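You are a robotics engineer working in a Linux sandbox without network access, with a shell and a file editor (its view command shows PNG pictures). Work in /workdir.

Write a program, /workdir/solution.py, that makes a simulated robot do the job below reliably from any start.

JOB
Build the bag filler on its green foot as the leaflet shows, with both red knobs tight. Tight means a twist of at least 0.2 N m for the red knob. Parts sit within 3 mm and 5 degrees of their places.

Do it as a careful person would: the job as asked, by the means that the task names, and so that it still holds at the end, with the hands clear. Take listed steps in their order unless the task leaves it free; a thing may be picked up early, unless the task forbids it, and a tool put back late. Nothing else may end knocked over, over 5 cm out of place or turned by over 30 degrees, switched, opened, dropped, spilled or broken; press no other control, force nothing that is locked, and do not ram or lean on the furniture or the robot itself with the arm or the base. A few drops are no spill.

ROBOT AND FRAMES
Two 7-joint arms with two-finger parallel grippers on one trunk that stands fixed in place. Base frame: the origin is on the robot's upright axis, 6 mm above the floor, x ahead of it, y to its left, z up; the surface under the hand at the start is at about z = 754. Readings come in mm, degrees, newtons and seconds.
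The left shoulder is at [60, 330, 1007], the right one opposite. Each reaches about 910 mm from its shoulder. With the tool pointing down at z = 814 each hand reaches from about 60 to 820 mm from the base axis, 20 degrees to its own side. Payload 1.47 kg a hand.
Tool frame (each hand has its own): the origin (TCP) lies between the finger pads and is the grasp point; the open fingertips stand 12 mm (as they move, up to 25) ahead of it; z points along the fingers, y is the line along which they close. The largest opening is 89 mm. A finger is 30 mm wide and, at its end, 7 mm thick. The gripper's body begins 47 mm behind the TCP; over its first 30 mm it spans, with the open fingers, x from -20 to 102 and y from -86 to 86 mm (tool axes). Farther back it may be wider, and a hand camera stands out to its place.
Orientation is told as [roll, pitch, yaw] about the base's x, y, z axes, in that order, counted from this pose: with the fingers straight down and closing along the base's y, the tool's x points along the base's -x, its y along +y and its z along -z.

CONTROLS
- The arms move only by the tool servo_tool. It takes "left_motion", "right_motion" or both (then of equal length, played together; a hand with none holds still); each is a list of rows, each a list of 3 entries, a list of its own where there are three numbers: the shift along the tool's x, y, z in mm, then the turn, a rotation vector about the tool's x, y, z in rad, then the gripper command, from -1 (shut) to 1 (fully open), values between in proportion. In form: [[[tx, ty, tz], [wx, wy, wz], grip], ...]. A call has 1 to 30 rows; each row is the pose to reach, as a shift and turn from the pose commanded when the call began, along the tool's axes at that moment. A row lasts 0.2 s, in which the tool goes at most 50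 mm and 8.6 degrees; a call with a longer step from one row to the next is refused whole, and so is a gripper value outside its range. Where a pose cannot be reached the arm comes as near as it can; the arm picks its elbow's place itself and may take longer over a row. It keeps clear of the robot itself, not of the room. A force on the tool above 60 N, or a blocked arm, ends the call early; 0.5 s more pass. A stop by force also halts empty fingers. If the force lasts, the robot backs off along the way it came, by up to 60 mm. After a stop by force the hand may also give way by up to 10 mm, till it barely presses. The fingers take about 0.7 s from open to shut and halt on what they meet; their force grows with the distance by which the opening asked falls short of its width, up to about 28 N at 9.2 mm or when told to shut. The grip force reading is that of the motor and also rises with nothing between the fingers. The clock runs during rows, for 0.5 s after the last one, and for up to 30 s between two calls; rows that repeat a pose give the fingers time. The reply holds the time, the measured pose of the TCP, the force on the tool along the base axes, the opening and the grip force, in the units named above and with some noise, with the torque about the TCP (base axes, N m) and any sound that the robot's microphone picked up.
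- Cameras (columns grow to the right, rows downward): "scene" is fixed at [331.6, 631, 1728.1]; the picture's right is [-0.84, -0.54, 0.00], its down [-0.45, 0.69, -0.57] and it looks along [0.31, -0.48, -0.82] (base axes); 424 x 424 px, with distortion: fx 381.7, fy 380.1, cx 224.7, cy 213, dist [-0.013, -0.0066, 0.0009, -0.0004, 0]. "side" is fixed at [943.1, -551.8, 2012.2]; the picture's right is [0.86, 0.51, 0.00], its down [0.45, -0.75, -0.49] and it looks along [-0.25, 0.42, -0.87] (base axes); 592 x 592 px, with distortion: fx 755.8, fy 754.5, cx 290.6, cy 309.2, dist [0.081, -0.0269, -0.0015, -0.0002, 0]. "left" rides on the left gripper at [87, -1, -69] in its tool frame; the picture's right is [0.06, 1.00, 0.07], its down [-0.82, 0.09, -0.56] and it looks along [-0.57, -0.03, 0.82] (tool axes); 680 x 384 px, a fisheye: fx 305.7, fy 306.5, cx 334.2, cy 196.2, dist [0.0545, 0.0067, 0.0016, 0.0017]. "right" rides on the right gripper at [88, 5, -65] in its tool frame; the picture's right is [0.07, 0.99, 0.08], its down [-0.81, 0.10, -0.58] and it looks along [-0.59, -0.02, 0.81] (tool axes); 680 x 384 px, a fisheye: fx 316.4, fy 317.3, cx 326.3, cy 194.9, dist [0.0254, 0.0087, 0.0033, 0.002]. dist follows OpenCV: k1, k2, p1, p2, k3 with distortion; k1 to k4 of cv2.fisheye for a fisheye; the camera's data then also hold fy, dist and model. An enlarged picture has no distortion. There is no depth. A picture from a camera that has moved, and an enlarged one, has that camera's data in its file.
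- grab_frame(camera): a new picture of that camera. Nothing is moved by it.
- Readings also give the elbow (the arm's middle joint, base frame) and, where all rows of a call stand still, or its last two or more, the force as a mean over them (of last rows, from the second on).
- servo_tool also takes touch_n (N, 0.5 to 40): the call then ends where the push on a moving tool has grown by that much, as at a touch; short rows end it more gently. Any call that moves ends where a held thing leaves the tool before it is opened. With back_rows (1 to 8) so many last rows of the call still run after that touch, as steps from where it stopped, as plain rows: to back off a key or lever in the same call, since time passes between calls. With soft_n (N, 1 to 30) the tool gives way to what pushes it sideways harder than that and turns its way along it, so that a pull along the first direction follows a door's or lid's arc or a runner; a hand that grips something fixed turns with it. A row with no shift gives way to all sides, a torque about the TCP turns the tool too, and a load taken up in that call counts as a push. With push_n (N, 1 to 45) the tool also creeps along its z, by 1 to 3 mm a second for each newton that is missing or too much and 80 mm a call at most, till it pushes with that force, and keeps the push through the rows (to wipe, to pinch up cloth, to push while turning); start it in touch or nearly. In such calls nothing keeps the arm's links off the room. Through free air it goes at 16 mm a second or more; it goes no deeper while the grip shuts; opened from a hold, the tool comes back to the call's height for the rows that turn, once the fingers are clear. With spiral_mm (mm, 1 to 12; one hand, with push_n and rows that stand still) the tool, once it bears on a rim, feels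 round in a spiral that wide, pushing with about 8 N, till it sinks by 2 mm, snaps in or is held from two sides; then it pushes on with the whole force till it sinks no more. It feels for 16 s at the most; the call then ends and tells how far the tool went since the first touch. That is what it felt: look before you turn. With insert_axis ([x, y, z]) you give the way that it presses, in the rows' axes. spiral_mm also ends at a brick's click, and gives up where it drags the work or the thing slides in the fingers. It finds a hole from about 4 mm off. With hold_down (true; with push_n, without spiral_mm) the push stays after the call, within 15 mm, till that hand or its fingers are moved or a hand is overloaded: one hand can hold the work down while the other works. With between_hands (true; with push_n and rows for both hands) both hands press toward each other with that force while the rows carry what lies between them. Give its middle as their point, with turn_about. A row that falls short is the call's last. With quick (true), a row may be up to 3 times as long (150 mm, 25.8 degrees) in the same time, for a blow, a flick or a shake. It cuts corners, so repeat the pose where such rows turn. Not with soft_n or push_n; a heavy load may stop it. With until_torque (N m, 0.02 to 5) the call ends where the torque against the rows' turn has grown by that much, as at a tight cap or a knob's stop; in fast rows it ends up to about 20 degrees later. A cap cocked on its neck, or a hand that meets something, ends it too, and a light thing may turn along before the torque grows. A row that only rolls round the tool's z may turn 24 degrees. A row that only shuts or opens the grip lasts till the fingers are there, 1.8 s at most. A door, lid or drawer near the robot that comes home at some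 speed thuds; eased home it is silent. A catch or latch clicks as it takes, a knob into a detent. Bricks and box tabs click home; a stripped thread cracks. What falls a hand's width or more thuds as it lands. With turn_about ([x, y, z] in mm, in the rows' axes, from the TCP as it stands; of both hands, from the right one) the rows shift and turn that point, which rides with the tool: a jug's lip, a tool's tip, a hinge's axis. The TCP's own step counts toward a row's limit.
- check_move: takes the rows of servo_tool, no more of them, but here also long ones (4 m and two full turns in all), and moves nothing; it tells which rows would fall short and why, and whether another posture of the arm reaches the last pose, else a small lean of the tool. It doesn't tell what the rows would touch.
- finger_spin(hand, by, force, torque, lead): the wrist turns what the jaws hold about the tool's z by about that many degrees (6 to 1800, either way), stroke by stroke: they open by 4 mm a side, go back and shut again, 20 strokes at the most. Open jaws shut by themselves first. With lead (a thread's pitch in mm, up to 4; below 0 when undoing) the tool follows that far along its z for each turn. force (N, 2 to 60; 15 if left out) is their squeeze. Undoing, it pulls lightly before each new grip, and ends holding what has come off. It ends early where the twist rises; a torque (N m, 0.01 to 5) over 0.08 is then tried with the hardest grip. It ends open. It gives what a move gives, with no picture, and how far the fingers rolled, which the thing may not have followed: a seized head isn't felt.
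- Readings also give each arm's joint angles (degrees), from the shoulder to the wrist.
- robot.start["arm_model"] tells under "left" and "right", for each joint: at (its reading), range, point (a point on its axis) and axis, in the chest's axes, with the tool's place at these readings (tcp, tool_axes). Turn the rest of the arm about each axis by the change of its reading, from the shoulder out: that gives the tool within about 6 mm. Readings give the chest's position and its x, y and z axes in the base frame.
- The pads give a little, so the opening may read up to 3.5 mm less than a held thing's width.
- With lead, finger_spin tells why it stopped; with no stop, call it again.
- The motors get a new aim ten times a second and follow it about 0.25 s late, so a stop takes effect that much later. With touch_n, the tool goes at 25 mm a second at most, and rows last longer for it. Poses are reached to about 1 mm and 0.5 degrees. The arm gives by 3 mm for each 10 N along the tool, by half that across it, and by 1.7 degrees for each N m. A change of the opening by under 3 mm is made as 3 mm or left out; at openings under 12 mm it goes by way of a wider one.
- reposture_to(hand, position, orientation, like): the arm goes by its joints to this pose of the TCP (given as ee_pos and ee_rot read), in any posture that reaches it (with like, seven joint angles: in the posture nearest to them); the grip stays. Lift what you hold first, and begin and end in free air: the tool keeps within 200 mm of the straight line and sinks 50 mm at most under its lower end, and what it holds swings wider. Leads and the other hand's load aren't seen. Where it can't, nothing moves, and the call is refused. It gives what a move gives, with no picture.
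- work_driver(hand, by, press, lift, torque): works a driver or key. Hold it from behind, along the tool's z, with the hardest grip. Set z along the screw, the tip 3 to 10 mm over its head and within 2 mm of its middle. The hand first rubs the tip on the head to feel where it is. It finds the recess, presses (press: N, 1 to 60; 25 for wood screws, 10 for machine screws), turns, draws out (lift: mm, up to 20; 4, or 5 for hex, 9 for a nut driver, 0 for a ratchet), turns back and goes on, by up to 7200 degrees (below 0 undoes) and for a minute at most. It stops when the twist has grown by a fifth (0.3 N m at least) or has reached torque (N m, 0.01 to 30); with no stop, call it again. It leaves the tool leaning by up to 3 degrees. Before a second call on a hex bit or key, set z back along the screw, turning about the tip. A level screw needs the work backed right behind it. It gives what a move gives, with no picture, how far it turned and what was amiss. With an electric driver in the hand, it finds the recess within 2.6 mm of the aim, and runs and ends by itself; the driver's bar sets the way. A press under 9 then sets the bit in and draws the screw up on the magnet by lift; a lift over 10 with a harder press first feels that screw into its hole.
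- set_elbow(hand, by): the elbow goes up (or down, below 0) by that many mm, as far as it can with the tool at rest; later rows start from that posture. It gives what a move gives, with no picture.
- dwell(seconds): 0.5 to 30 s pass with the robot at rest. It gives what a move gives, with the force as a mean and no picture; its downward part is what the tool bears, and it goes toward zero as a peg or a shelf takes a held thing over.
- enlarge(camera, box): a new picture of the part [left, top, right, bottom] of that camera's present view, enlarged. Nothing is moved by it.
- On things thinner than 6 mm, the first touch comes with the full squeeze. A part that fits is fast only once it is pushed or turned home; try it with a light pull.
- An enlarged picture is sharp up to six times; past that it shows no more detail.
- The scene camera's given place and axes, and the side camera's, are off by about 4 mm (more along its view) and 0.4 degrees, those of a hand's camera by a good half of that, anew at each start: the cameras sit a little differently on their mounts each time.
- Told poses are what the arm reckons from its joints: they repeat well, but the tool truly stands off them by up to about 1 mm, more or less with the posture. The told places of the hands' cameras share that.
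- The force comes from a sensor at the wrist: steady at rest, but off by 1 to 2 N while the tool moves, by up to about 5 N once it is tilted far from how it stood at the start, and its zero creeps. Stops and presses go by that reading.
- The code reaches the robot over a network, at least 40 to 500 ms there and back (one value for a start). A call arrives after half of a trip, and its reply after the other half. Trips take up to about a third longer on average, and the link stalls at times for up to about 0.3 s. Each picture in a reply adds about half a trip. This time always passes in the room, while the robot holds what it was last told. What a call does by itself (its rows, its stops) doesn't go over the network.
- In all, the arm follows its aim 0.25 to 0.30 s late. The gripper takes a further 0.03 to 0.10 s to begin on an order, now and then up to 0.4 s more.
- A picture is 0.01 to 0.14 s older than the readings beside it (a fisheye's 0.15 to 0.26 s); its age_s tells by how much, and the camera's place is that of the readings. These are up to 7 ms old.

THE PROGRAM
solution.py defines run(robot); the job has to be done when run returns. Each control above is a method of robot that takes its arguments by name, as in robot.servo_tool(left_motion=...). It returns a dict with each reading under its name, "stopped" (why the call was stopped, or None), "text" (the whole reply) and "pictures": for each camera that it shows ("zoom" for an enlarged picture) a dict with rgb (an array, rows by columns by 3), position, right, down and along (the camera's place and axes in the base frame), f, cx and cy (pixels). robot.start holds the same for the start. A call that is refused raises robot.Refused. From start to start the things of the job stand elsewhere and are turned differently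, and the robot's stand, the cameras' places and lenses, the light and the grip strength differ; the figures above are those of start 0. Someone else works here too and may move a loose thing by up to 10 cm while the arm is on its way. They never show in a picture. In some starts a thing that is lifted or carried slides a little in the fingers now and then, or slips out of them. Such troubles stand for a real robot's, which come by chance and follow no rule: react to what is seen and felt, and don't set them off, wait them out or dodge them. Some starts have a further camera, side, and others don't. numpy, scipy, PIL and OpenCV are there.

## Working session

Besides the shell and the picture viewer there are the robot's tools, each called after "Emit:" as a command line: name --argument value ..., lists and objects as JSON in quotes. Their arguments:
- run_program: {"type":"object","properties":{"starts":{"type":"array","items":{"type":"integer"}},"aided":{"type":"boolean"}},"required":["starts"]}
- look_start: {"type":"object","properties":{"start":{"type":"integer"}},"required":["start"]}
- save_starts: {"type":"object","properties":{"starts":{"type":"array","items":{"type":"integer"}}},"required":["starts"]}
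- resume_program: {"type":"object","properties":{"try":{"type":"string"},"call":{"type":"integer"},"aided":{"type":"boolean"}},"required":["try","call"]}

Start 0 reads:
t: 0.0
left_ee_pos: [405.8, 222.3, 1099.6]
left_ee_rot: [-0.1, 0.1, 0.0]
left_contact_force: [0.0, 0.0, 0.0]
left_wrist_torque: [0.0, 0.0, 0.0]
left_gripper_width: 88.9
left_gripper_force: 0.0
left_joint angles: [70.9, -31.2, -39.2, 116.1, -18.9, 89.0, -143.6]
left_elbow: [53.1, 451.0, 1279.1]
right_ee_pos: [428.1, -176.0, 1020.6]
right_ee_rot: [0.0, 0.0, 0.0]
right_contact_force: [0.0, 0.0, 0.0]
right_wrist_torque: [0.0, 0.0, 0.0]
right_gripper_width: 88.9
right_gripper_force: 0.1
right_joint angles: [66.2, -20.0, -37.9, 123.6, -12.7, 72.8, -146.2]
right_elbow: [65.1, -399.1, 1297.0]
chest position: [-0.1, 0.1, 1006.8]
chest axes: [[1.0, 0.0, 0.0], [0.0, 1.0, 0.0], [0.0, 0.0, 1.0]]
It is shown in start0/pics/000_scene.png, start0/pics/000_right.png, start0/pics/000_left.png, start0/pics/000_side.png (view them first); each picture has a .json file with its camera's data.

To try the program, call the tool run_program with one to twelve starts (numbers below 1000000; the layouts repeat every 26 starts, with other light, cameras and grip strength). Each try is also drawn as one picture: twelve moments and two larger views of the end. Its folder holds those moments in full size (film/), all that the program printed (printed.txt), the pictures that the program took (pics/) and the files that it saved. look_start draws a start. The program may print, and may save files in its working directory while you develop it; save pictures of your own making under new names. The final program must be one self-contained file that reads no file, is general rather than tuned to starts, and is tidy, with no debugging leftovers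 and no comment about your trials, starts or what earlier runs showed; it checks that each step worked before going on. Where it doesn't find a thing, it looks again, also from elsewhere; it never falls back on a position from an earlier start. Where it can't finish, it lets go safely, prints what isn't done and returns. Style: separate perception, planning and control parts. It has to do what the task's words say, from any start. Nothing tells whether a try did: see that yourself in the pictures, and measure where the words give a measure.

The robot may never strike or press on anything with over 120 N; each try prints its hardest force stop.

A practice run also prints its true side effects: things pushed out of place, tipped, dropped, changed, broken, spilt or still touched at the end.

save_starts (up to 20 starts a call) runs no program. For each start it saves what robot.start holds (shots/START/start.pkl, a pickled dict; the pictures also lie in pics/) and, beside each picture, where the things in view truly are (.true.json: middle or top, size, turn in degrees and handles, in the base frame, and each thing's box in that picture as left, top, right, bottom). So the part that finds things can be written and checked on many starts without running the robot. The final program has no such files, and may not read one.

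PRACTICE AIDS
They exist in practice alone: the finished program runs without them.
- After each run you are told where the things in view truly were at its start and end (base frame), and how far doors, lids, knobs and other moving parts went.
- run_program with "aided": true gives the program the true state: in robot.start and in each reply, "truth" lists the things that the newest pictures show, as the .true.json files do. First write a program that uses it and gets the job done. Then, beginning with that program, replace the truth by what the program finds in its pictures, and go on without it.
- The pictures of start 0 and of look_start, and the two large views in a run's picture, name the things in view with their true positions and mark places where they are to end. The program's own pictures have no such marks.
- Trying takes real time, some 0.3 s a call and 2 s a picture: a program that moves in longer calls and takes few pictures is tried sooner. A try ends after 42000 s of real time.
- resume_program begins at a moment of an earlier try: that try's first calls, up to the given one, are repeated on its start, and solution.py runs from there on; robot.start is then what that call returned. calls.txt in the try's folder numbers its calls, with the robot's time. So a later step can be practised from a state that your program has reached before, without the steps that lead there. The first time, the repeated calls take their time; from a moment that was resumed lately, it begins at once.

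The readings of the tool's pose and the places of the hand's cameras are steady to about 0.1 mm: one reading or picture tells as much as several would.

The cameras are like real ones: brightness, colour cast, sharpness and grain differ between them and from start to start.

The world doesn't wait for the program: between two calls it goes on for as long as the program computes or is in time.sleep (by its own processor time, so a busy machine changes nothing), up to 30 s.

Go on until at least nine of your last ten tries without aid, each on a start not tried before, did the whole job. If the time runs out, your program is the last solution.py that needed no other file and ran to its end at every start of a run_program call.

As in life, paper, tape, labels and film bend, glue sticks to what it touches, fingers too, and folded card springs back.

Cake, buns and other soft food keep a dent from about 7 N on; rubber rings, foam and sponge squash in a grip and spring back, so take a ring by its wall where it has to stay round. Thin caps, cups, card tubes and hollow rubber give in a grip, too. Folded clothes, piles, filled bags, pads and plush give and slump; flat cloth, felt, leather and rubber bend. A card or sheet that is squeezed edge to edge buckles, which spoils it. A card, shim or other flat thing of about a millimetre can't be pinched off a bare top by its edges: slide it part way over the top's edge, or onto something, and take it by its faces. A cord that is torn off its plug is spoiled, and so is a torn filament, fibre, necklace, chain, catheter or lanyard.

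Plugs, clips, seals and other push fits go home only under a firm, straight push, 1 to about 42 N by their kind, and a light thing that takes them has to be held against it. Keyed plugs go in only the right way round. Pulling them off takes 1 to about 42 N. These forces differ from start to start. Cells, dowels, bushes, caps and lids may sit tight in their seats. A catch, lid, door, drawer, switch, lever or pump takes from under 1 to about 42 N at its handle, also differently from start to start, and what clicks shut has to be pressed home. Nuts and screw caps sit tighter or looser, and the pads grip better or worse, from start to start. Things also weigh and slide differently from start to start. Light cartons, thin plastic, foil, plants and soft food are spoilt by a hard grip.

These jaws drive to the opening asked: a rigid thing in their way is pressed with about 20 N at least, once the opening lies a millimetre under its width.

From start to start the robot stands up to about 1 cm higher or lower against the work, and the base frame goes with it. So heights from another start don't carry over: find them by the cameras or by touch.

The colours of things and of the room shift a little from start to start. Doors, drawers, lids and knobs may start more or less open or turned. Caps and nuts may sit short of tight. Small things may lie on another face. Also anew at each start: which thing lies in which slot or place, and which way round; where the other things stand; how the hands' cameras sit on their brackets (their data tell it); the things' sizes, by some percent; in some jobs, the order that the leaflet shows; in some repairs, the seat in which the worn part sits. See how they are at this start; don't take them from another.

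```bash
cd /workdir; ls -laR . | head -50; for f in start0/pics/*.json; do echo $f; cat $f; echo; done; nproc; free -g; python3 -c "import cv2, scipy, numpy; print(cv2.__version__, scipy.__version__, numpy.__version__)"
```

```text
.:
total 16
drwxr-xr-x  4 agent agent 4096 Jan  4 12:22 .
drwxr-xr-x 22 root  root  4096 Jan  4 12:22 ..
drwxr-xr-x  2 agent agent 4096 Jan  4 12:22 pics
drwxr-xr-x  3 agent agent 4096 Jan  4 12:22 start0

./pics:
total 8
drwxr-xr-x 2 agent agent 4096 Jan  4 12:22 .
drwxr-xr-x 4 agent agent 4096 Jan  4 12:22 ..

./start0:
total 12
drwxr-xr-x 3 agent agent 4096 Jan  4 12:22 .
drwxr-xr-x 4 agent agent 4096 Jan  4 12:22 ..
drwxr-xr-x 2 agent agent 4096 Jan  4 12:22 pics

./start0/pics:
total 1548
drwxr-xr-x 2 agent agent   4096 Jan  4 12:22 .
drwxr-xr-x 3 agent agent   4096 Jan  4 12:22 ..
-rw-r--r-- 1 agent agent    272 Jan  1  1970 000_left.json
-rw-r--r-- 1 agent agent 352940 Jan  1  1970 000_left.png
-rw-r--r-- 1 agent agent    273 Jan  1  1970 000_right.json
-rw-r--r-- 1 agent agent 385285 Jan  1  1970 000_right.png
-rw-r--r-- 1 agent agent    276 Jan  1  1970 000_scene.json
-rw-r--r-- 1 agent agent 301771 Jan  1  1970 000_scene.png
-rw-r--r-- 1 agent agent    275 Jan  1  1970 000_side.json
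-rw-r--r-- 1 agent agent 509825 Jan  1  1970 000_side.png
start0/pics/000_left.json
{"position": [318.9, 221.8, 1168.9], "right": [-0.0551, 0.996, -0.0706], "down": [0.8224, 0.0854, 0.5624], "along": [0.5662, -0.0271, -0.8238], "f": 305.7, "cx": 334.2, "cy": 196.2, "fy": 306.5, "dist": [0.0545, 0.0067, 0.0016, 0.0017], "model": "fisheye", "age_s": 0.211}
start0/pics/000_right.json
{"position": [340.0, -171.6, 1086.1], "right": [-0.0683, 0.9945, -0.0787], "down": [0.8071, 0.1015, 0.5816], "along": [0.5864, -0.0238, -0.8096], "f": 316.4, "cx": 326.3, "cy": 194.9, "fy": 317.3, "dist": [0.0254, 0.0087, 0.0033, 0.002], "model": "fisheye", "age_s": 0.192}
start0/pics/000_scene.json
{"position": [331.6, 631.0, 1728.1], "right": [-0.8385, -0.5449, 0.0], "down": [-0.4463, 0.6869, -0.5736], "along": [0.3125, -0.4809, -0.8192], "f": 381.7, "cx": 224.7, "cy": 213.0, "fy": 380.1, "dist": [-0.013, -0.0066, 0.0009, -0.0004, 0], "model": "radial", "age_s": 0.081}
start0/pics/000_side.json
{"position": [943.1, -551.8, 2012.2], "right": [0.8583, 0.5132, 0.0], "down": [0.4461, -0.7462, -0.4941], "along": [-0.2536, 0.4241, -0.8694], "f": 755.8, "cx": 290.6, "cy": 309.2, "fy": 754.5, "dist": [0.081, -0.0269, -0.0015, -0.0002, 0], "model": "radial", "age_s": 0.045}
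2
               total        used        free      shared  buff/cache   available
Mem:               3           0           3           0           0           3
Swap:              0           0           0
4.12.0 1.16.1 2.3.5
```

View /workdir/start0/pics/000_scene.png

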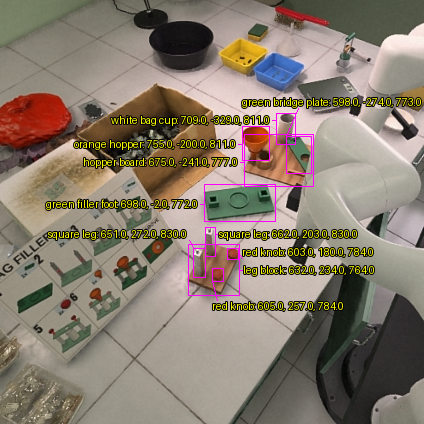

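View /workdir/start0/pics/000_side.png

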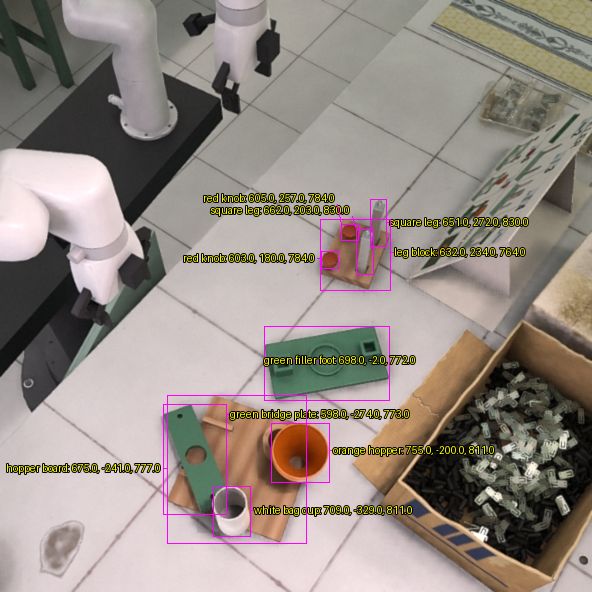

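View /workdir/start0/pics/000_left.png

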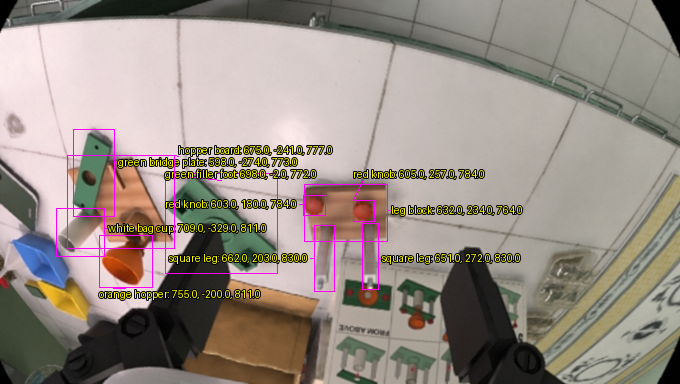

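View /workdir/start0/pics/000_right.png

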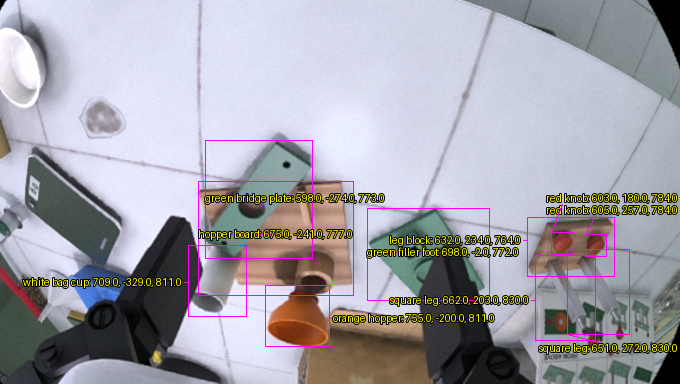

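Emit:
save_starts --starts '[0,1,2,3,4,5,6,7,8,9,10,11,12]'

```text
shots/0: start.pkl, pics/000_scene.true.json, pics/000_right.true.json, pics/000_left.true.json, pics/000_side.true.json
shots/1: start.pkl, pics/000_scene.true.json, pics/000_right.true.json, pics/000_left.true.json, pics/000_side.true.json
shots/2: start.pkl, pics/000_scene.true.json, pics/000_right.true.json, pics/000_left.true.json, pics/000_side.true.json
shots/3: start.pkl, pics/000_scene.true.json, pics/000_right.true.json, pics/000_left.true.json, pics/000_side.true.json
shots/4: start.pkl, pics/000_scene.true.json, pics/000_right.true.json, pics/000_left.true.json, pics/000_side.true.json
shots/5: start.pkl, pics/000_scene.true.json, pics/000_right.true.json, pics/000_left.true.json, pics/000_side.true.json
shots/6: start.pkl, pics/000_scene.true.json, pics/000_right.true.json, pics/000_left.true.json, pics/000_side.true.json
shots/7: start.pkl, pics/000_scene.true.json, pics/000_right.true.json, pics/000_left.true.json, pics/000_side.true.json
shots/8: start.pkl, pics/000_scene.true.json, pics/000_right.true.json, pics/000_left.true.json, pics/000_side.true.json
shots/9: start.pkl, pics/000_scene.true.json, pics/000_right.true.json, pics/000_left.true.json, pics/000_side.true.json
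shots/10: start.pkl, pics/000_scene.true.json, pics/000_right.true.json, pics/000_left.true.json, pics/000_side.true.json
shots/11: start.pkl, pics/000_scene.true.json, pics/000_right.true.json, pics/000_left.true.json, pics/000_side.true.json
shots/12: start.pkl, pics/000_scene.true.json, pics/000_right.true.json, pics/000_left.true.json, pics/000_side.true.json
```

Emit:
save_starts --starts '[13,14,15,16,17,18,19,20,21,22,23,24,25]'

```text
shots/13: start.pkl, pics/000_scene.true.json, pics/000_right.true.json, pics/000_left.true.json, pics/000_side.true.json
shots/14: start.pkl, pics/000_scene.true.json, pics/000_right.true.json, pics/000_left.true.json, pics/000_side.true.json
shots/15: start.pkl, pics/000_scene.true.json, pics/000_right.true.json, pics/000_left.true.json, pics/000_side.true.json
shots/16: start.pkl, pics/000_scene.true.json, pics/000_right.true.json, pics/000_left.true.json, pics/000_side.true.json
shots/17: start.pkl, pics/000_scene.true.json, pics/000_right.true.json, pics/000_left.true.json, pics/000_side.true.json
shots/18: start.pkl, pics/000_scene.true.json, pics/000_right.true.json, pics/000_left.true.json, pics/000_side.true.json
shots/19: start.pkl, pics/000_scene.true.json, pics/000_right.true.json, pics/000_left.true.json, pics/000_side.true.json
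shots/20: start.pkl, pics/000_scene.true.json, pics/000_right.true.json, pics/000_left.true.json, pics/000_side.true.json
shots/21: start.pkl, pics/000_scene.true.json, pics/000_right.true.json, pics/000_left.true.json, pics/000_side.true.json
shots/22: start.pkl, pics/000_scene.true.json, pics/000_right.true.json, pics/000_left.true.json, pics/000_side.true.json
shots/23: start.pkl, pics/000_scene.true.json, pics/000_right.true.json, pics/000_left.true.json, pics/000_side.true.json
shots/24: start.pkl, pics/000_scene.true.json, pics/000_right.true.json, pics/000_left.true.json, pics/000_side.true.json
shots/25: start.pkl, pics/000_scene.true.json, pics/000_right.true.json, pics/000_left.true.json, pics/000_side.true.json
```

```bash
cd /workdir; ls -R shots/0 shots/1; cat shots/0/pics/000_scene.true.json; echo; python3 -c "
import pickle
d=pickle.load(open('shots/0/start.pkl','rb'))
for k,v in d.items():
    if k=='pictures':
        for c,p in v.items():
            print(c,{a:(b if a!='rgb' else b.shape) for a,b in p.items()})
    else: print(k,v)
"
```

```text
shots/0:
pics
start.pkl

shots/0/pics:
000_left.json
000_left.png
000_left.true.json
000_right.json
000_right.png
000_right.true.json
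000_scene.json
000_scene.png
000_scene.true.json
000_side.json
000_side.png
000_side.true.json

shots/1:
pics
start.pkl

shots/1/pics:
000_left.json
000_left.png
000_left.true.json
000_right.json
000_right.png
000_right.true.json
000_scene.json
000_scene.png
000_scene.true.json
000_side.json
000_side.png
000_side.true.json
{"time_s": 0.0, "things": [{"name": "green filler foot", "centre": [698.0, -2.0, 772.0], "size": [210.0, 110.0, 37.0], "yaw": -138.0, "tilt": 0, "foot_top_z": [754.0, 791.0], "box": [204, 184, 275, 221]}, {"name": "square leg", "centre": [651.0, 272.0, 830.0], "size": [18.0, 18.0, 142.0], "yaw": 99.0, "tilt": 0, "foot_top_z": [760.0, 901.0], "box": [193, 248, 205, 277]}, {"name": "square leg", "centre": [662.0, 203.0, 830.0], "size": [18.0, 18.0, 142.0], "yaw": -167.0, "tilt": 0, "foot_top_z": [760.0, 901.0], "box": [205, 227, 215, 256]}, {"name": "white bag cup", "centre": [709.0, -329.0, 811.0], "size": [52.0, 52.0, 99.0], "yaw": 0.0, "tilt": 0, "foot_top_z": [762.0, 861.0], "box": [276, 113, 295, 144]}, {"name": "green bridge plate", "centre": [598.0, -274.0, 773.0], "size": [190.0, 52.0, 10.0], "yaw": -35.0, "tilt": 7, "foot_top_z": [758.0, 789.0], "box": [286, 136, 311, 173]}, {"name": "orange hopper", "centre": [755.0, -200.0, 811.0], "size": [90.0, 90.0, 97.0], "yaw": -99.0, "tilt": 5, "foot_top_z": [758.0, 865.0], "box": [242, 126, 269, 160]}, {"name": "red knob", "centre": [605.0, 257.0, 784.0], "size": [31.0, 30.0, 21.0], "yaw": -126.0, "tilt": 0, "foot_top_z": [774.0, 795.0], "box": [212, 268, 223, 281]}, {"name": "red knob", "centre": [603.0, 180.0, 784.0], "size": [31.0, 30.0, 21.0], "yaw": 169.0, "tilt": 0, "foot_top_z": [774.0, 795.0], "box": [227, 248, 238, 259]}, {"name": "hopper board", "centre": [675.0, -241.0, 777.0], "size": [200.0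, 200.0, 46.0], "yaw": -79.0, "tilt": 0, "foot_top_z": [754.0, 800.0], "box": [244, 134, 313, 186]}, {"name": "leg block", "centre": [632.0, 234.0, 764.0], "size": [130.0, 100.0, 20.0], "yaw": -81.0, "tilt": 0, "foot_top_z": [754.0, 774.0], "box": [188, 244, 239, 295]}]}
stopped None
text t: 0.0
left_ee_pos: [405.8, 222.3, 1099.6]
left_ee_rot: [-0.1, 0.1, 0.0]
left_contact_force: [0.0, 0.0, 0.0]
left_wrist_torque: [0.0, 0.0, 0.0]
left_gripper_width: 88.9
left_gripper_force: 0.0
left_joint angles: [70.9, -31.2, -39.2, 116.1, -18.9, 89.0, -143.6]
left_elbow: [53.1, 451.0, 1279.1]
right_ee_pos: [428.1, -176.0, 1020.6]
right_ee_rot: [0.0, 0.0, 0.0]
right_contact_force: [0.0, 0.0, 0.0]
right_wrist_torque: [0.0, 0.0, 0.0]
right_gripper_width: 88.9
right_gripper_force: 0.1
right_joint angles: [66.2, -20.0, -37.9, 123.6, -12.7, 72.8, -146.2]
right_elbow: [65.1, -399.1, 1297.0]
chest position: [-0.1, 0.1, 1006.8]
chest axes: [[1.0, 0.0, 0.0], [0.0, 1.0, 0.0], [0.0, 0.0, 1.0]]
t 0.0
left_ee_pos [405.8, 222.3, 1099.6]
left_ee_rot [-0.1, 0.1, 0.0]
left_contact_force [0.0, 0.0, 0.0]
left_wrist_torque [0.0, 0.0, 0.0]
left_gripper_width 88.9
left_gripper_force 0.0
left_joint angles [70.9, -31.2, -39.2, 116.1, -18.9, 89.0, -143.6]
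left_elbow [53.1, 451.0, 1279.1]
right_ee_pos [428.1, -176.0, 1020.6]
right_ee_rot [0.0, 0.0, 0.0]
right_contact_force [0.0, 0.0, 0.0]
right_wrist_torque [0.0, 0.0, 0.0]
right_gripper_width 88.9
right_gripper_force 0.1
right_joint angles [66.2, -20.0, -37.9, 123.6, -12.7, 72.8, -146.2]
right_elbow [65.1, -399.1, 1297.0]
chest position [-0.1, 0.1, 1006.8]
chest axes [[1.0, 0.0, 0.0], [0.0, 1.0, 0.0], [0.0, 0.0, 1.0]]
scene {'position': array([ 331.6,  631. , 1728.1]), 'right': array([-0.8385, -0.5449,  0.    ]), 'down': array([-0.4463,  0.6869, -0.5736]), 'along': array([ 0.3125, -0.4809, -0.8192]), 'f': 381.7, 'cx': 224.7, 'cy': 213.0, 'fy': 380.1, 'dist': array([-0.013 , -0.0066,  0.0009, -0.0004,  0.    ]), 'model': 'radial', 'age_s': 0.081, 'rgb': (424, 424, 3)}
right {'position': array([ 340. , -171.6, 1086.1]), 'right': array([-0.0683,  0.9945, -0.0787]), 'down': array([0.8071, 0.1015, 0.5816]), 'along': array([ 0.5864, -0.0238, -0.8096]), 'f': 316.4, 'cx': 326.3, 'cy': 194.9, 'fy': 317.3, 'dist': array([0.0254, 0.0087, 0.0033, 0.002 ]), 'model': 'fisheye', 'age_s': 0.192, 'rgb': (384, 680, 3)}
left {'position': array([ 318.9,  221.8, 1168.9]), 'right': array([-0.0551,  0.996 , -0.0706]), 'down': array([0.8224, 0.0854, 0.5624]), 'along': array([ 0.5662, -0.0271, -0.8238]), 'f': 305.7, 'cx': 334.2, 'cy': 196.2, 'fy': 306.5, 'dist': array([0.0545, 0.0067, 0.0016, 0.0017]), 'model': 'fisheye', 'age_s': 0.211, 'rgb': (384, 680, 3)}
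side {'position': array([ 943.1, -551.8, 2012.2]), 'right': array([0.8583, 0.5132, 0.    ]), 'down': array([ 0.4461, -0.7462, -0.4941]), 'along': array([-0.2536,  0.4241, -0.8694]), 'f': 755.8, 'cx': 290.6, 'cy': 309.2, 'fy': 754.5, 'dist': array([ 0.081 , -0.0269, -0.0015, -0.0002,  0.    ]), 'model': 'radial', 'age_s': 0.045, 'rgb': (592, 592, 3)}
arm_model {'left': {'at': [70.94, -31.16, -39.18, 116.1, -18.94, 89.05, -143.62], 'range': [[-175.0, 175.0], [-116.0, 118.0], [-175.0, 175.0], [-3.0, 181.0], [-175.0, 175.0], [-95.0, 178.0], [-175.0, 175.0]], 'point': [[60.0, 330.0, 0.0], [60.0, 330.0, 0.0], [10.5, 473.3, 250.7], [53.2, 451.2, 271.8], [344.9, 267.8, 339.4], [344.9, 267.8, 339.4], [406.0, 222.5, 242.4]], 'axis': [[0.0, 0.0, -1.0], [0.9452, 0.3266, 0.0], [0.169, -0.489, -0.8558], [0.5561, 0.7641, -0.3268], [-0.8051, 0.593, 0.0164], [0.593, 0.8052, -0.0025], [0.0012, 0.0021, 1.0]], 'slides': [False, False, False, False, False, False, False], 'tcp': [405.8, 222.2, 92.6], 'tool_axes': [[-1.0, -0.0003, 0.0012], [-0.0003, 1.0, -0.0021], [-0.0012, -0.0021, -1.0]]}, 'right': {'at': [66.2, -19.95, -37.88, 123.59, -12.69, 72.81, -146.19], 'range': [[-175.0, 175.0], [-116.0, 118.0], [-175.0, 175.0], [-3.0, 181.0], [-175.0, 175.0], [-95.0, 178.0], [-175.0, 175.0]], 'point': [[60.0, -330.0, 0.0], [60.0, -330.0, 0.0], [19.7, -421.5, 275.4], [64.9, -398.9, 289.6], [364.7, -218.4, 260.5], [364.7, -218.4, 260.5], [427.8, -176.1, 163.5]], 'axis': [[0.0, 0.0, 1.0], [-0.915, 0.4035, 0.0], [-0.1377, -0.3123, 0.94], [-0.4893, 0.8466, 0.2096], [0.7936, 0.5318, -0.2956], [-0.5568, 0.8307, -0.0003], [0.0001, -0.0003, -1.0]], 'slides': [False, False, False, False, False, False, False], 'tcp': [427.8, -176.1, 13.7], 'tool_axes': [[-1.0, -0.0004, -0.0001], [-0.0004, 1.0, -0.0003], [0.0001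, -0.0003, -1.0]]}}
```

```bash
cd /workdir; mkdir -p dev; cat > dev/common.py <<'E'
import pickle, json, glob, numpy as np, cv2
def load(s): return pickle.load(open(f'/workdir/shots/{s}/start.pkl','rb'))
def truth(s):
    out={}
    for f in glob.glob(f'/workdir/shots/{s}/pics/*.true.json'):
        for t in json.load(open(f))['things']:
            out[(t['name'],tuple(t.get('centre',t.get('top'))))]=t
    return [out[k] for k in sorted(out)]
E
cd dev; python3 -c "
from common import *
for s in range(26):
    d=load(s)
    print('---',s,d['left_ee_pos'],d['right_ee_pos'],{c:(p['rgb'].shape[:2],p['f'],p.get('model')) for c,p in d['pictures'].items()})
    for t in truth(s): print('   ',t['name'],t['centre'],t['size'],t['yaw'],t['tilt'],t['foot_top_z'], {k:v for k,v in t.items() if k not in ('name','centre','size','yaw','tilt','foot_top_z','box')} or '')
"
```

```text
--- 0 [405.8, 222.3, 1099.6] [428.1, -176.0, 1020.6] {'scene': ((424, 424), 381.7, 'radial'), 'right': ((384, 680), 316.4, 'fisheye'), 'left': ((384, 680), 305.7, 'fisheye'), 'side': ((592, 592), 755.8, 'radial')}
    green bridge plate [598.0, -274.0, 773.0] [190.0, 52.0, 10.0] -35.0 7 [758.0, 789.0] 
    green filler foot [698.0, -2.0, 772.0] [210.0, 110.0, 37.0] -138.0 0 [754.0, 791.0] 
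    hopper board [675.0, -241.0, 777.0] [200.0, 200.0, 46.0] -79.0 0 [754.0, 800.0] 
    leg block [632.0, 234.0, 764.0] [130.0, 100.0, 20.0] -81.0 0 [754.0, 774.0] 
    orange hopper [755.0, -200.0, 811.0] [90.0, 90.0, 97.0] -99.0 5 [758.0, 865.0] 
    red knob [603.0, 180.0, 784.0] [31.0, 30.0, 21.0] 169.0 0 [774.0, 795.0] 
    red knob [605.0, 257.0, 784.0] [31.0, 30.0, 21.0] -126.0 0 [774.0, 795.0] 
    square leg [651.0, 272.0, 830.0] [18.0, 18.0, 142.0] 99.0 0 [760.0, 901.0] 
    square leg [662.0, 203.0, 830.0] [18.0, 18.0, 142.0] -167.0 0 [760.0, 901.0] 
    white bag cup [709.0, -329.0, 811.0] [52.0, 52.0, 99.0] 0.0 0 [762.0, 861.0] 
--- 1 [407.3, 219.4, 1035.8] [448.4, -114.7, 1009.6] {'scene': ((424, 424), 395.1, 'radial'), 'right': ((384, 680), 317.3, 'fisheye'), 'left': ((384, 680), 322.9, 'fisheye'), 'side': ((592, 592), 621.1, 'radial')}
    green bridge plate [627.0, -237.0, 788.0] [190.0, 52.0, 10.0] -117.0 0 [783.0, 793.0] 
    green filler foot [698.0, 53.0, 784.0] [210.0, 110.0, 37.0] -178.0 0 [765.0, 802.0] 
    hopper board [700.0, -247.0, 788.0] [200.0, 200.0, 46.0] -110.0 0 [765.0, 811.0] 
    leg block [629.0, 201.0, 775.0] [130.0, 100.0, 20.0] -83.0 0 [765.0, 785.0] 
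    orange hopper [758.0, -217.0, 825.0] [90.0, 90.0, 97.0] 134.0 0 [776.0, 873.0] 
    red knob [594.0, 245.0, 796.0] [31.0, 30.0, 21.0] 35.0 0 [785.0, 806.0] 
    red knob [602.0, 153.0, 796.0] [31.0, 30.0, 21.0] 92.0 0 [785.0, 806.0] 
    square leg [649.0, 239.0, 842.0] [18.0, 18.0, 142.0] 97.0 0 [771.0, 913.0] 
    square leg [658.0, 169.0, 842.0] [18.0, 18.0, 142.0] 101.0 0 [771.0, 913.0] 
    white bag cup [733.0, -330.0, 823.0] [52.0, 52.0, 99.0] -114.0 0 [773.0, 872.0] 
--- 2 [457.3, 72.8, 1018.3] [471.4, -274.5, 1000.6] {'scene': ((424, 424), 566.8, 'radial'), 'right': ((384, 680), 286.7, 'fisheye'), 'left': ((384, 680), 323.4, 'fisheye'), 'side': ((592, 592), 615.6, 'radial')}Traceback (most recent call last):
  File "<string>", line 6, in <module>
    for t in truth(s): print('   ',t['name'],t['centre'],t['size'],t['yaw'],t['tilt'],t['foot_top_z'], {k:v for k,v in t.items() if k not in ('name','centre','size','yaw','tilt','foot_top_z','box')} or '')
                                                         ~^^^^^^^^
KeyError: 'size'
```

```bash
cd /workdir/dev; python3 -c "
from common import *
for s in range(2,26):
    d=load(s)
    print('---',s,d['left_ee_pos'],d['right_ee_pos'],d['left_ee_rot'],d['right_ee_rot'],[(c,p['rgb'].shape[0],p['f']) for c,p in d['pictures'].items()])
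    for t in truth(s): 
        if 'size' not in t: print('    ',t); continue
        print('   ',t['name'].split()[-1],*[int(x) for x in t['centre']],'|',*[int(x) for x in t['size']],'|',int(t['yaw']),t['tilt'],*[int(x) for x in t['foot_top_z']], {k:v for k,v in t.items() if k not in ('name','centre','size','yaw','tilt','foot_top_z','box')} or '')
"
```

```text
--- 2 [457.3, 72.8, 1018.3] [471.4, -274.5, 1000.6] [0.2, 0.0, -0.1] [-0.1, 0.0, 0.0] [('scene', 424, 566.8), ('right', 384, 286.7), ('left', 384, 323.4), ('side', 592, 615.6)]
     {'name': 'carton flap', 'centre': [825.0, -153.0, 761.0], 'moves': 'turns', 'axis': [0.28, 0.96, 0.0], 'pivot': [910.0, 3.0, 761.0], 'now': -0.1, 'shut_open': [0.0, 80.0], 'box': [123, 271, 311, 356]}
    plate 497 -357 781 | 190 52 10 | 80 0 776 786 
    foot 638 -124 777 | 210 110 37 | -30 0 758 795 
    board 563 -389 781 | 200 200 46 | -105 0 758 804 
    block 604 59 768 | 130 100 20 | -119 0 758 778 
    hopper 619 -354 818 | 90 90 97 | 159 0 769 866 
    knob 562 25 789 | 31 30 21 | -71 0 778 799 
    knob 576 84 789 | 31 30 21 | -154 0 778 799 
    leg 609 16 835 | 18 18 142 | 61 0 764 906 
    leg 642 77 835 | 18 18 142 | 149 0 764 906 
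    cup 566 -458 816 | 52 52 99 | 107 0 766 865 
--- 3 [410.2, 214.3, 1082.2] [438.5, -680.9, 994.3] [0.0, 0.0, 0.0] [0.0, 0.0, 0.0] [('scene', 424, 447.0), ('right', 384, 322.3), ('left', 384, 299.3), ('side', 592, 622.4)]
    plate 670 -287 773 | 190 52 10 | 76 0 768 778 
    foot 698 -44 769 | 210 110 37 | 124 0 750 787 
    scale 821 -679 759 | 170 220 18 | -54 0 750 768 
     {'name': 'kitchen scale tare button', 'centre': [783.0, -773.0, 769.0], 'handles': [[783.0, -773.0, 771.0]], 'moves': 'slides', 'axis': [0.0, 0.0, -1.0], 'now': -0.0, 'shut_open': [0.0, 2.0], 'box': [-20, 308, -14, 315]}
    block 608 195 760 | 130 100 20 | -66 0 750 770 
    hopper 774 -258 810 | 90 90 97 | -5 0 761 858 
    knob 586 212 781 | 31 30 21 | 118 0 770 791 
    knob 588 160 781 | 31 30 21 | -178 0 770 791 
    leg 617 237 827 | 18 18 142 | 117 0 756 898 
    leg 645 173 827 | 18 18 142 | -68 0 756 898 
    cup 750 -352 808 | 52 52 99 | -158 0 758 857 
    dish 598 -666 766 | 120 117 32 | -107 0 750 782 
--- 4 [428.5, 175.9, 1034.5] [430.1, -171.1, 1011.2] [0.1, 0.0, 0.1] [0.0, 0.0, 0.0] [('scene', 424, 518.5), ('right', 384, 319.1), ('left', 384, 287.0), ('side', 592, 783.2)]
    plate 662 -305 783 | 190 52 10 | -68 0 778 788 
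    foot 713 45 779 | 210 110 37 | -66 0 760 797 
    board 727 -253 783 | 200 200 46 | -67 0 760 806 
    block 585 210 770 | 130 100 20 | -70 0 760 780 
    hopper 750 -192 820 | 90 90 97 | -147 0 771 868 
    knob 562 220 791 | 31 30 21 | -56 0 780 801 
    knob 580 175 791 | 31 30 21 | -51 0 780 801 
    leg 597 251 837 | 18 18 142 | -67 0 766 908 
    leg 620 185 837 | 18 18 142 | 110 0 766 908 
    cup 828 -273 818 | 52 52 99 | -27 0 768 867 
--- 5 [498.8, 48.2, 971.4] [507.4, -320.9, 1018.2] [0.0, 0.0, -0.1] [0.0, 0.0, 0.0] [('scene', 424, 389.4), ('right', 384, 296.1), ('left', 384, 318.3), ('side', 592, 474.9)]
    leaflet 725 324 883 | 420 193 265 | -90 0 750 1016 
     {'name': 'carton flap', 'centre': [795.0, -79.0, 753.0], 'moves': 'turns', 'axis': [0.08, 1.0, 0.0], 'pivot': [847.0, 90.0, 753.0], 'now': -0.1, 'shut_open': [0.0, 80.0], 'box': [142, 278, 379, 333]}
    plate 549 -365 771 | 190 52 10 | 150 5 758 783 
    foot 558 -157 769 | 210 110 37 | -6 0 750 787 
    board 613 -368 773 | 200 200 46 | -82 0 750 796 
     {'name': 'kitchen scale tare button', 'centre': [515.0, -669.0, 770.0], 'handles': [[515.0, -669.0, 771.0]], 'moves': 'slides', 'axis': [0.0, 0.0, -1.0], 'now': -0.0, 'shut_open': [0.0, 2.0]}
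    block 530 54 760 | 130 100 20 | -61 0 750 770 
    hopper 651 -314 810 | 90 90 97 | 74 0 761 858 
    knob 486 59 781 | 31 30 21 | -85 0 770 791 
    knob 530 -11 781 | 31 30 21 | 27 0 770 791 
    leg 534 96 827 | 18 18 142 | -57 0 756 898 
    leg 568 35 827 | 18 18 142 | -55 0 756 898 
    tab 887 -21 763 | 26 10 1 | -48 0 763 764 
    cup 669 -434 808 | 52 52 99 | 2 0 758 857 
--- 6 [395.1, 385.5, 1093.1] [431.4, -479.7, 1027.6] [0.0, 0.0, 0.1] [0.1, 0.1, 0.1] [('scene', 424, 566.8), ('right', 384, 329.2), ('left', 384, 298.6), ('side', 592, 556.0)]
    plate 713 -28 776 | 190 52 10 | 105 0 771 781 
    foot 703 232 771 | 210 110 37 | 6 0 753 790 
    block 627 425 763 | 130 100 20 | -96 0 753 773 
    hopper 825 25 812 | 90 90 97 | 136 0 764 861 
    knob 589 406 783 | 31 30 21 | -36 0 773 794 
    knob 590 466 783 | 31 30 21 | 11 0 773 794 
    leg 648 388 830 | 18 18 142 | -94 0 759 900 
    leg 655 457 830 | 18 18 142 | 80 0 759 900 
    cup 798 -76 810 | 52 52 99 | -157 0 761 860 
    dish 602 -394 769 | 120 117 32 | -59 0 753 785 
--- 7 [453.8, 86.8, 1042.9] [493.4, -340.1, 1005.2] [-0.2, -0.4, -0.2] [0.0, 0.0, 0.0] [('scene', 424, 572.4), ('right', 384, 316.6), ('left', 384, 343.1), ('side', 592, 618.3)]
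    leaflet 748 324 893 | 420 193 265 | -91 0 761 1026 
    plate 550 -374 781 | 190 52 10 | -67 5 769 794 
    foot 641 -95 779 | 210 110 37 | 25 0 761 798 
    board 594 -400 784 | 200 200 46 | -103 0 761 807 
    block 557 63 771 | 130 100 20 | -87 0 761 781 
    hopper 649 -363 820 | 90 90 97 | 27 0 772 869 
    knob 538 79 791 | 31 30 21 | 91 0 781 802 
    knob 546 7 791 | 31 30 21 | 113 0 781 802 
    leg 581 99 837 | 18 18 142 | 95 0 767 908 
    leg 584 29 837 | 18 18 142 | 177 0 767 908 
    cup 715 -458 810 | 52 52 99 | 64 0 761 860 
--- 8 [483.3, 377.3, 1004.6] [384.8, -75.1, 1094.3] [0.1, -0.2, -0.1] [0.0, 0.0, -0.1] [('scene', 424, 525.1), ('right', 384, 341.3), ('left', 384, 294.9), ('side', 592, 798.9)]
    leaflet 769 517 889 | 420 193 265 | -86 0 756 1021 
    plate 639 -172 779 | 190 52 10 | 78 0 774 784 
    foot 720 108 774 | 210 110 37 | -42 0 756 793 
    block 602 284 766 | 130 100 20 | -65 0 756 776 
    hopper 739 -166 812 | 90 90 97 | -128 0 764 861 
    knob 546 320 786 | 31 30 21 | 167 0 776 797 
    knob 580 258 786 | 31 30 21 | 89 0 776 797 
    leg 610 326 833 | 18 18 142 | 111 0 762 903 
    leg 640 263 833 | 18 18 142 | -67 0 762 903 
    cup 781 -336 782 | 52 52 99 | -4 90 751 813 
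--- 9 [382.9, 260.4, 1075.2] [383.8, -76.7, 1059.7] [0.0, 0.0, 0.0] [0.0, 0.0, 0.0] [('scene', 424, 566.8), ('right', 384, 334.0), ('left', 384, 301.3), ('side', 592, 566.1)]
    plate 532 -172 775 | 190 52 10 | -124 0 770 780 
    foot 663 85 772 | 210 110 37 | -15 1 751 792 
    board 612 -177 775 | 200 200 46 | -95 0 752 798 
    block 521 248 762 | 130 100 20 | -71 0 752 772 
    hopper 661 -133 811 | 90 90 97 | 71 0 763 860 
    knob 498 251 782 | 31 30 21 | -161 0 772 793 
    knob 507 186 782 | 31 30 21 | -26 0 772 793 
    leg 534 289 828 | 18 18 142 | -70 0 758 899 
    leg 556 223 828 | 18 18 142 | -157 0 758 899 
    cup 625 -248 809 | 52 52 99 | -45 0 760 859 
--- 10 [401.6, 230.8, 1067.5] [438.5, -147.4, 1064.3] [0.1, 0.0, 0.0] [0.0, 0.0, 0.0] [('scene', 424, 589.8), ('right', 384, 304.6), ('left', 384, 315.4), ('side', 592, 806.9)]
    plate 515 -241 781 | 190 52 10 | -97 0 776 786 
    foot 683 28 776 | 210 110 37 | -15 0 758 795 
    board 584 -250 781 | 200 200 46 | -97 0 758 804 
    block 614 226 768 | 130 100 20 | -98 0 758 778 
    hopper 671 -250 814 | 90 90 97 | 172 0 766 863 
    knob 575 186 788 | 31 30 21 | 113 0 778 799 
    knob 603 245 788 | 31 30 21 | 51 0 778 799 
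    leg 634 188 835 | 18 18 142 | -103 0 764 905 
    leg 643 257 835 | 18 18 142 | -3 0 764 905 
    cup 752 -326 784 | 52 52 99 | 85 90 751 817 
--- 11 [439.8, 142.5, 1027.1] [359.7, -154.5, 1102.1] [0.0, 0.0, -0.1] [0.2, 0.1, -0.1] [('scene', 424, 505.8), ('right', 384, 307.0), ('left', 384, 323.9), ('side', 592, 806.9)]
    plate 585 -332 783 | 190 52 10 | -103 0 778 788 
    foot 714 -115 778 | 210 110 37 | 31 0 760 797 
    block 720 92 770 | 130 100 20 | -83 0 760 780 
    hopper 762 -316 816 | 90 90 97 | 47 0 768 865 
    knob 685 51 790 | 31 30 21 | 69 0 780 801 
    knob 699 140 790 | 31 30 21 | -87 0 780 801 
    leg 741 129 837 | 18 18 142 | 97 0 766 907 
    leg 750 60 837 | 18 18 142 | -168 0 766 907 
    cup 734 -440 817 | 52 52 99 | 55 0 768 867 
--- 12 [386.0, 562.8, 1059.1] [408.3, -218.5, 1048.6] [0.0, 0.0, 0.0] [0.1, -0.1, 0.1] [('scene', 424, 395.8), ('right', 384, 333.8), ('left', 384, 293.0), ('side', 592, 494.3)]
    plate 467 -403 785 | 190 52 10 | 104 0 780 790 
    foot 590 -101 780 | 210 110 37 | -28 0 762 799 
    board 555 -382 785 | 200 200 46 | -88 0 762 808 
    hopper 598 -333 821 | 90 90 97 | 16 0 773 870 
    knob 517 82 792 | 31 30 21 | 53 0 782 803 
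    knob 539 173 792 | 31 30 21 | -92 0 782 803 
    leg 583 70 839 | 18 18 142 | 78 0 768 909 
    leg 597 138 839 | 18 18 142 | 75 0 768 909 
    cup 627 -446 819 | 52 52 99 | -77 0 770 869 
--- 13 [429.0, 173.4, 1016.5] [364.8, -141.3, 1104.0] [0.0, 0.0, 0.0] [0.0, 0.0, 0.0] [('scene', 424, 390.7), ('right', 384, 328.1), ('left', 384, 309.1), ('side', 592, 600.0)]
    leaflet 720 455 886 | 420 193 265 | -90 0 753 1018 
    plate 473 -261 776 | 190 52 10 | 103 0 771 781 
    foot 557 5 771 | 210 110 37 | -29 0 753 790 
    board 555 -234 776 | 200 200 46 | -77 0 753 799 
    block 524 230 763 | 130 100 20 | -103 0 753 773 
    hopper 587 -177 812 | 90 90 97 | -89 0 764 861 
    knob 491 253 783 | 31 30 21 | 12 0 773 794 
    knob 499 208 783 | 31 30 21 | -94 0 773 794 
    leg 541 191 830 | 18 18 142 | 77 0 759 900 
    leg 556 259 830 | 18 18 142 | 77 0 759 900 
    cup 664 -298 810 | 52 52 99 | 90 0 761 860 
--- 14 [367.1, 135.3, 1080.6] [410.0, -213.7, 1078.0] [-0.1, 0.0, -0.1] [-0.2, 0.1, -0.1] [('scene', 424, 417.5), ('right', 384, 317.1), ('left', 384, 301.8), ('side', 592, 600.4)]
    plate 503 -241 793 | 190 52 10 | -109 0 788 798 
    foot 607 -51 788 | 210 110 37 | -8 0 770 807 
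    board 569 -264 793 | 200 200 46 | -109 0 770 816 
    block 544 167 780 | 130 100 20 | -53 0 770 790 
    hopper 698 -253 818 | 90 90 97 | -69 0 770 867 
    knob 511 163 800 | 31 30 21 | -61 0 790 811 
    knob 529 120 800 | 31 30 21 | -121 0 790 811 
    leg 543 210 847 | 18 18 142 | 129 0 776 917 
    leg 585 154 847 | 18 18 142 | -138 0 776 917 
    cup 627 -354 827 | 52 52 99 | 18 0 778 877 
--- 15 [403.5, 226.4, 1032.2] [380.9, -569.3, 1094.3] [0.0, 0.0, 0.0] [0.0, 0.0, 0.0] [('scene', 424, 583.9), ('right', 384, 297.5), ('left', 384, 310.5), ('side', 592, 468.2)]
    leaflet 709 509 897 | 420 193 265 | -75 0 764 1030 
    plate 704 -209 787 | 190 52 10 | -115 0 782 792 
    foot 662 52 783 | 210 110 37 | -22 0 764 801 
    block 574 237 774 | 130 100 20 | -86 0 764 784 
    hopper 866 -141 821 | 90 90 97 | 180 0 772 869 
    knob 549 188 795 | 31 30 21 | -49 0 784 805 
    knob 550 251 795 | 31 30 21 | 5 0 784 805 
    leg 597 274 841 | 18 18 142 | 6 0 770 912 
    leg 602 204 841 | 18 18 142 | -87 0 770 912 
    cup 776 -245 822 | 52 52 99 | -69 0 772 871 
    dish 595 -691 780 | 120 117 32 | -70 0 764 796 
--- 16 [454.5, 87.3, 1023.8] [438.8, -250.0, 1091.5] [0.0, 0.0, 0.0] [-0.1, -0.1, 0.1] [('scene', 424, 421.7), ('right', 384, 302.9), ('left', 384, 283.4), ('side', 592, 798.9)]
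    leaflet 806 275 888 | 420 193 265 | -98 0 755 1021 
    plate 537 -354 778 | 190 52 10 | 50 0 773 783 
    foot 563 -135 774 | 210 110 37 | 173 0 755 792 
    board 609 -397 778 | 200 200 46 | -115 0 755 801 
    block 553 41 765 | 130 100 20 | -141 0 755 775 
    hopper 705 -252 786 | 90 90 97 | -47 70 718 855 
    knob 510 32 786 | 31 30 21 | 161 0 775 796 
    knob 546 89 786 | 31 30 21 | 178 0 775 796 
    leg 541 0 832 | 18 18 142 | 33 0 761 903 
    leg 596 43 832 | 18 18 142 | 38 0 761 903 
    cup 657 -449 813 | 52 52 99 | -73 0 763 862 
--- 17 [420.5, 193.6, 1071.7] [375.9, -108.8, 1102.3] [0.0, 0.0, 0.1] [0.0, 0.0, 0.0] [('scene', 424, 357.3), ('right', 384, 320.3), ('left', 384, 326.4), ('side', 592, 791.0)]
    plate 635 -197 785 | 190 52 10 | -64 6 772 798 
    foot 678 7 782 | 210 110 37 | 22 0 764 801 
    block 622 150 774 | 130 100 20 | -105 0 764 784 
    hopper 762 -285 820 | 90 90 97 | -22 0 772 869 
    knob 588 192 794 | 31 30 21 | 37 0 784 805 
    knob 597 108 794 | 31 30 21 | -2 0 784 805 
    leg 637 110 840 | 18 18 142 | 78 0 770 911 
    leg 655 178 840 | 18 18 142 | 75 0 770 911 
    cup 701 -367 821 | 52 52 99 | 172 0 772 871 
--- 18 [455.6, 278.5, 1009.5] [420.4, -192.6, 1085.4] [-0.1, -0.1, 0.1] [-0.1, 0.0, 0.0] [('scene', 424, 454.4), ('right', 384, 297.1), ('left', 384, 314.8), ('side', 592, 548.3)]
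    plate 553 -238 776 | 190 52 10 | -86 0 771 781 
    foot 682 -1 772 | 210 110 37 | -2 0 753 790 
    board 638 -251 776 | 200 200 46 | -104 0 753 799 
    block 654 209 763 | 130 100 20 | -116 0 753 773 
    hopper 763 -243 802 | 90 90 97 | -118 0 753 850 
    knob 599 177 784 | 31 30 21 | -64 0 773 794 
    knob 631 253 784 | 31 30 21 | -61 0 773 794 
    leg 661 166 830 | 18 18 142 | 64 0 759 901 
    leg 692 229 830 | 18 18 142 | -29 0 759 901 
    cup 640 -326 811 | 52 52 99 | 67 0 761 860 
--- 19 [401.0, 231.3, 1044.4] [433.3, -162.7, 1070.2] [0.0, 0.0, 0.0] [0.0, 0.0, 0.0] [('scene', 424, 495.3), ('right', 384, 306.7), ('left', 384, 301.8), ('side', 592, 823.1)]
    leaflet 705 439 889 | 420 193 265 | -82 0 756 1022 
    plate 575 -270 779 | 190 52 10 | 136 0 774 784 
    foot 622 -3 775 | 210 110 37 | 31 0 756 793 
    board 653 -275 779 | 200 200 46 | -92 0 756 802 
    block 521 183 766 | 130 100 20 | -95 0 756 776 
    hopper 761 -160 805 | 90 90 97 | -20 0 756 853 
    knob 504 127 787 | 31 30 21 | 78 0 776 797 
    knob 504 202 787 | 31 30 21 | -76 0 776 797 
    leg 543 146 833 | 18 18 142 | 85 0 762 904 
    leg 549 216 833 | 18 18 142 | 1 0 762 904 
    cup 701 -333 814 | 52 52 99 | -26 0 764 863 
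--- 20 [374.6, 272.1, 1113.1] [390.2, -32.9, 1087.1] [0.0, 0.0, 0.0] [0.0, 0.0, 0.0] [('scene', 424, 381.5), ('right', 384, 331.6), ('left', 384, 320.7), ('side', 592, 815.0)]
    plate 654 -124 785 | 190 52 10 | -85 0 780 790 
    foot 659 128 780 | 210 110 37 | -139 0 762 799 
    block 591 333 772 | 130 100 20 | -59 0 762 782 
    hopper 794 -63 821 | 90 90 97 | -32 0 773 870 
    knob 562 350 792 | 31 30 21 | -134 0 782 803 
    knob 581 306 792 | 31 30 21 | 149 0 782 803 
    leg 595 375 838 | 18 18 142 | -61 0 768 909 
    leg 631 315 838 | 18 18 142 | 121 0 768 909 
    cup 836 -147 819 | 52 52 99 | -10 0 770 869 
--- 21 [446.0, 124.9, 1017.8] [387.7, -252.6, 1110.6] [-0.2, 0.0, 0.1] [0.0, 0.0, 0.0] [('scene', 424, 391.0), ('right', 384, 319.1), ('left', 384, 301.8), ('side', 592, 602.8)]
    plate 654 -323 786 | 190 52 10 | 84 0 781 791 
    foot 682 -95 782 | 210 110 37 | -29 0 763 800 
    block 669 90 773 | 130 100 20 | -54 0 763 783 
    hopper 845 -305 820 | 90 90 97 | -99 0 771 868 
    knob 630 119 794 | 31 30 21 | 128 0 783 804 
    knob 673 57 794 | 31 30 21 | 122 0 783 804 
    leg 669 133 840 | 18 18 142 | 126 0 769 911 
    leg 710 76 840 | 18 18 142 | -58 0 769 911 
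    cup 768 -400 821 | 52 52 99 | -13 0 771 870 
--- 22 [309.5, 642.9, 1107.5] [381.2, -91.6, 1084.9] [-0.2, 0.0, -0.1] [0.0, 0.0, 0.1] [('scene', 424, 403.5), ('right', 384, 328.6), ('left', 384, 316.0), ('side', 592, 783.2)]
    packet 553 767 769 | 96 38 12 | 110 0 763 775 
    plate 722 -205 782 | 190 52 10 | -70 0 777 787 
    foot 716 77 778 | 210 110 37 | -143 0 759 796 
    hopper 828 -73 817 | 90 90 97 | -135 5 764 870 
    knob 608 322 790 | 31 30 21 | 158 0 779 800 
    knob 611 239 790 | 31 30 21 | -156 0 779 800 
    leg 668 314 836 | 18 18 142 | 2 0 765 907 
    leg 678 244 836 | 18 18 142 | 3 0 765 907 
    cup 879 -228 817 | 52 52 99 | 158 0 767 866 
--- 23 [382.0, 86.5, 1076.1] [434.3, -274.3, 1032.1] [0.0, 0.0, 0.1] [0.0, 0.0, 0.0] [('scene', 424, 566.8), ('right', 384, 286.2), ('left', 384, 345.0), ('side', 592, 806.9)]
    plate 581 -399 779 | 190 52 10 | -89 0 774 784 
    foot 704 -138 774 | 210 110 37 | -8 0 756 793 
    board 666 -390 779 | 200 200 46 | -79 0 756 802 
    block 660 71 766 | 130 100 20 | -83 0 756 776 
    hopper 701 -334 815 | 90 90 97 | -86 0 767 864 
    knob 618 87 786 | 31 30 21 | 124 0 776 797 
    knob 624 33 786 | 31 30 21 | -167 0 776 797 
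    leg 681 109 832 | 18 18 142 | -85 0 762 903 
    leg 690 40 832 | 18 18 142 | 99 0 762 903 
    cup 674 -462 813 | 52 52 99 | 47 0 764 863 
--- 24 [428.1, 323.5, 1011.5] [441.2, -138.3, 1017.4] [0.0, 0.1, 0.0] [-0.1, 0.1, 0.1] [('scene', 424, 388.8), ('right', 384, 317.2), ('left', 384, 305.1), ('side', 592, 806.9)]
    leaflet 727 531 894 | 420 193 265 | -74 0 762 1027 
    plate 668 -164 780 | 190 52 10 | -41 7 766 794 
    foot 661 110 780 | 210 110 37 | 36 0 762 799 
    board 745 -164 785 | 200 200 46 | -95 0 762 808 
    block 615 290 772 | 130 100 20 | -84 0 762 782 
    hopper 845 -21 793 | 90 90 97 | 108 70 724 861 
    knob 575 328 792 | 31 30 21 | -71 0 782 803 
    knob 586 278 792 | 31 30 21 | -97 0 782 803 
    leg 636 327 838 | 18 18 142 | -171 0 768 909 
    leg 644 258 838 | 18 18 142 | 100 0 768 909 
    cup 879 -176 811 | 52 52 99 | 118 0 762 861 
--- 25 [446.6, 121.7, 1033.9] [537.1, -312.5, 1021.1] [0.0, 0.0, 0.0] [0.0, 0.0, 0.0] [('scene', 424, 595.7), ('right', 384, 325.2), ('left', 384, 309.9), ('side', 592, 468.4)]
    plate 597 -410 792 | 190 52 10 | 82 0 787 797 
    foot 686 -152 787 | 210 110 37 | 7 0 769 806 
    board 666 -427 792 | 200 200 46 | -116 0 769 815 
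    block 638 16 779 | 130 100 20 | -86 0 769 789 
    hopper 727 -404 828 | 90 90 97 | -121 0 780 877 
    knob 601 -23 799 | 31 30 21 | -28 0 789 810 
    knob 613 29 799 | 31 30 21 | -126 0 789 810 
    leg 661 53 846 | 18 18 142 | 94 0 775 916 
    leg 666 -17 846 | 18 18 142 | -84 0 775 916 
    cup 668 -483 826 | 52 52 99 | 76 0 777 876 
```

```bash
cd /workdir/dev; python3 -c "
from common import *
for name,rng in (('a',range(0,12)),('b',range(12,26))):
    ims=[cv2.putText(load(s)['pictures']['scene']['rgb'][:,:,::-1].copy(),str(s),(5,25),0,1,(0,255,255),2) for s in rng]
    while len(ims)%4: ims.append(ims[0]*0)
    cv2.imwrite(f'scene_{name}.jpg',np.vstack([np.hstack(ims[i:i+4]) for i in range(0,len(ims),4)]))
"
```

```text
(no output)
```

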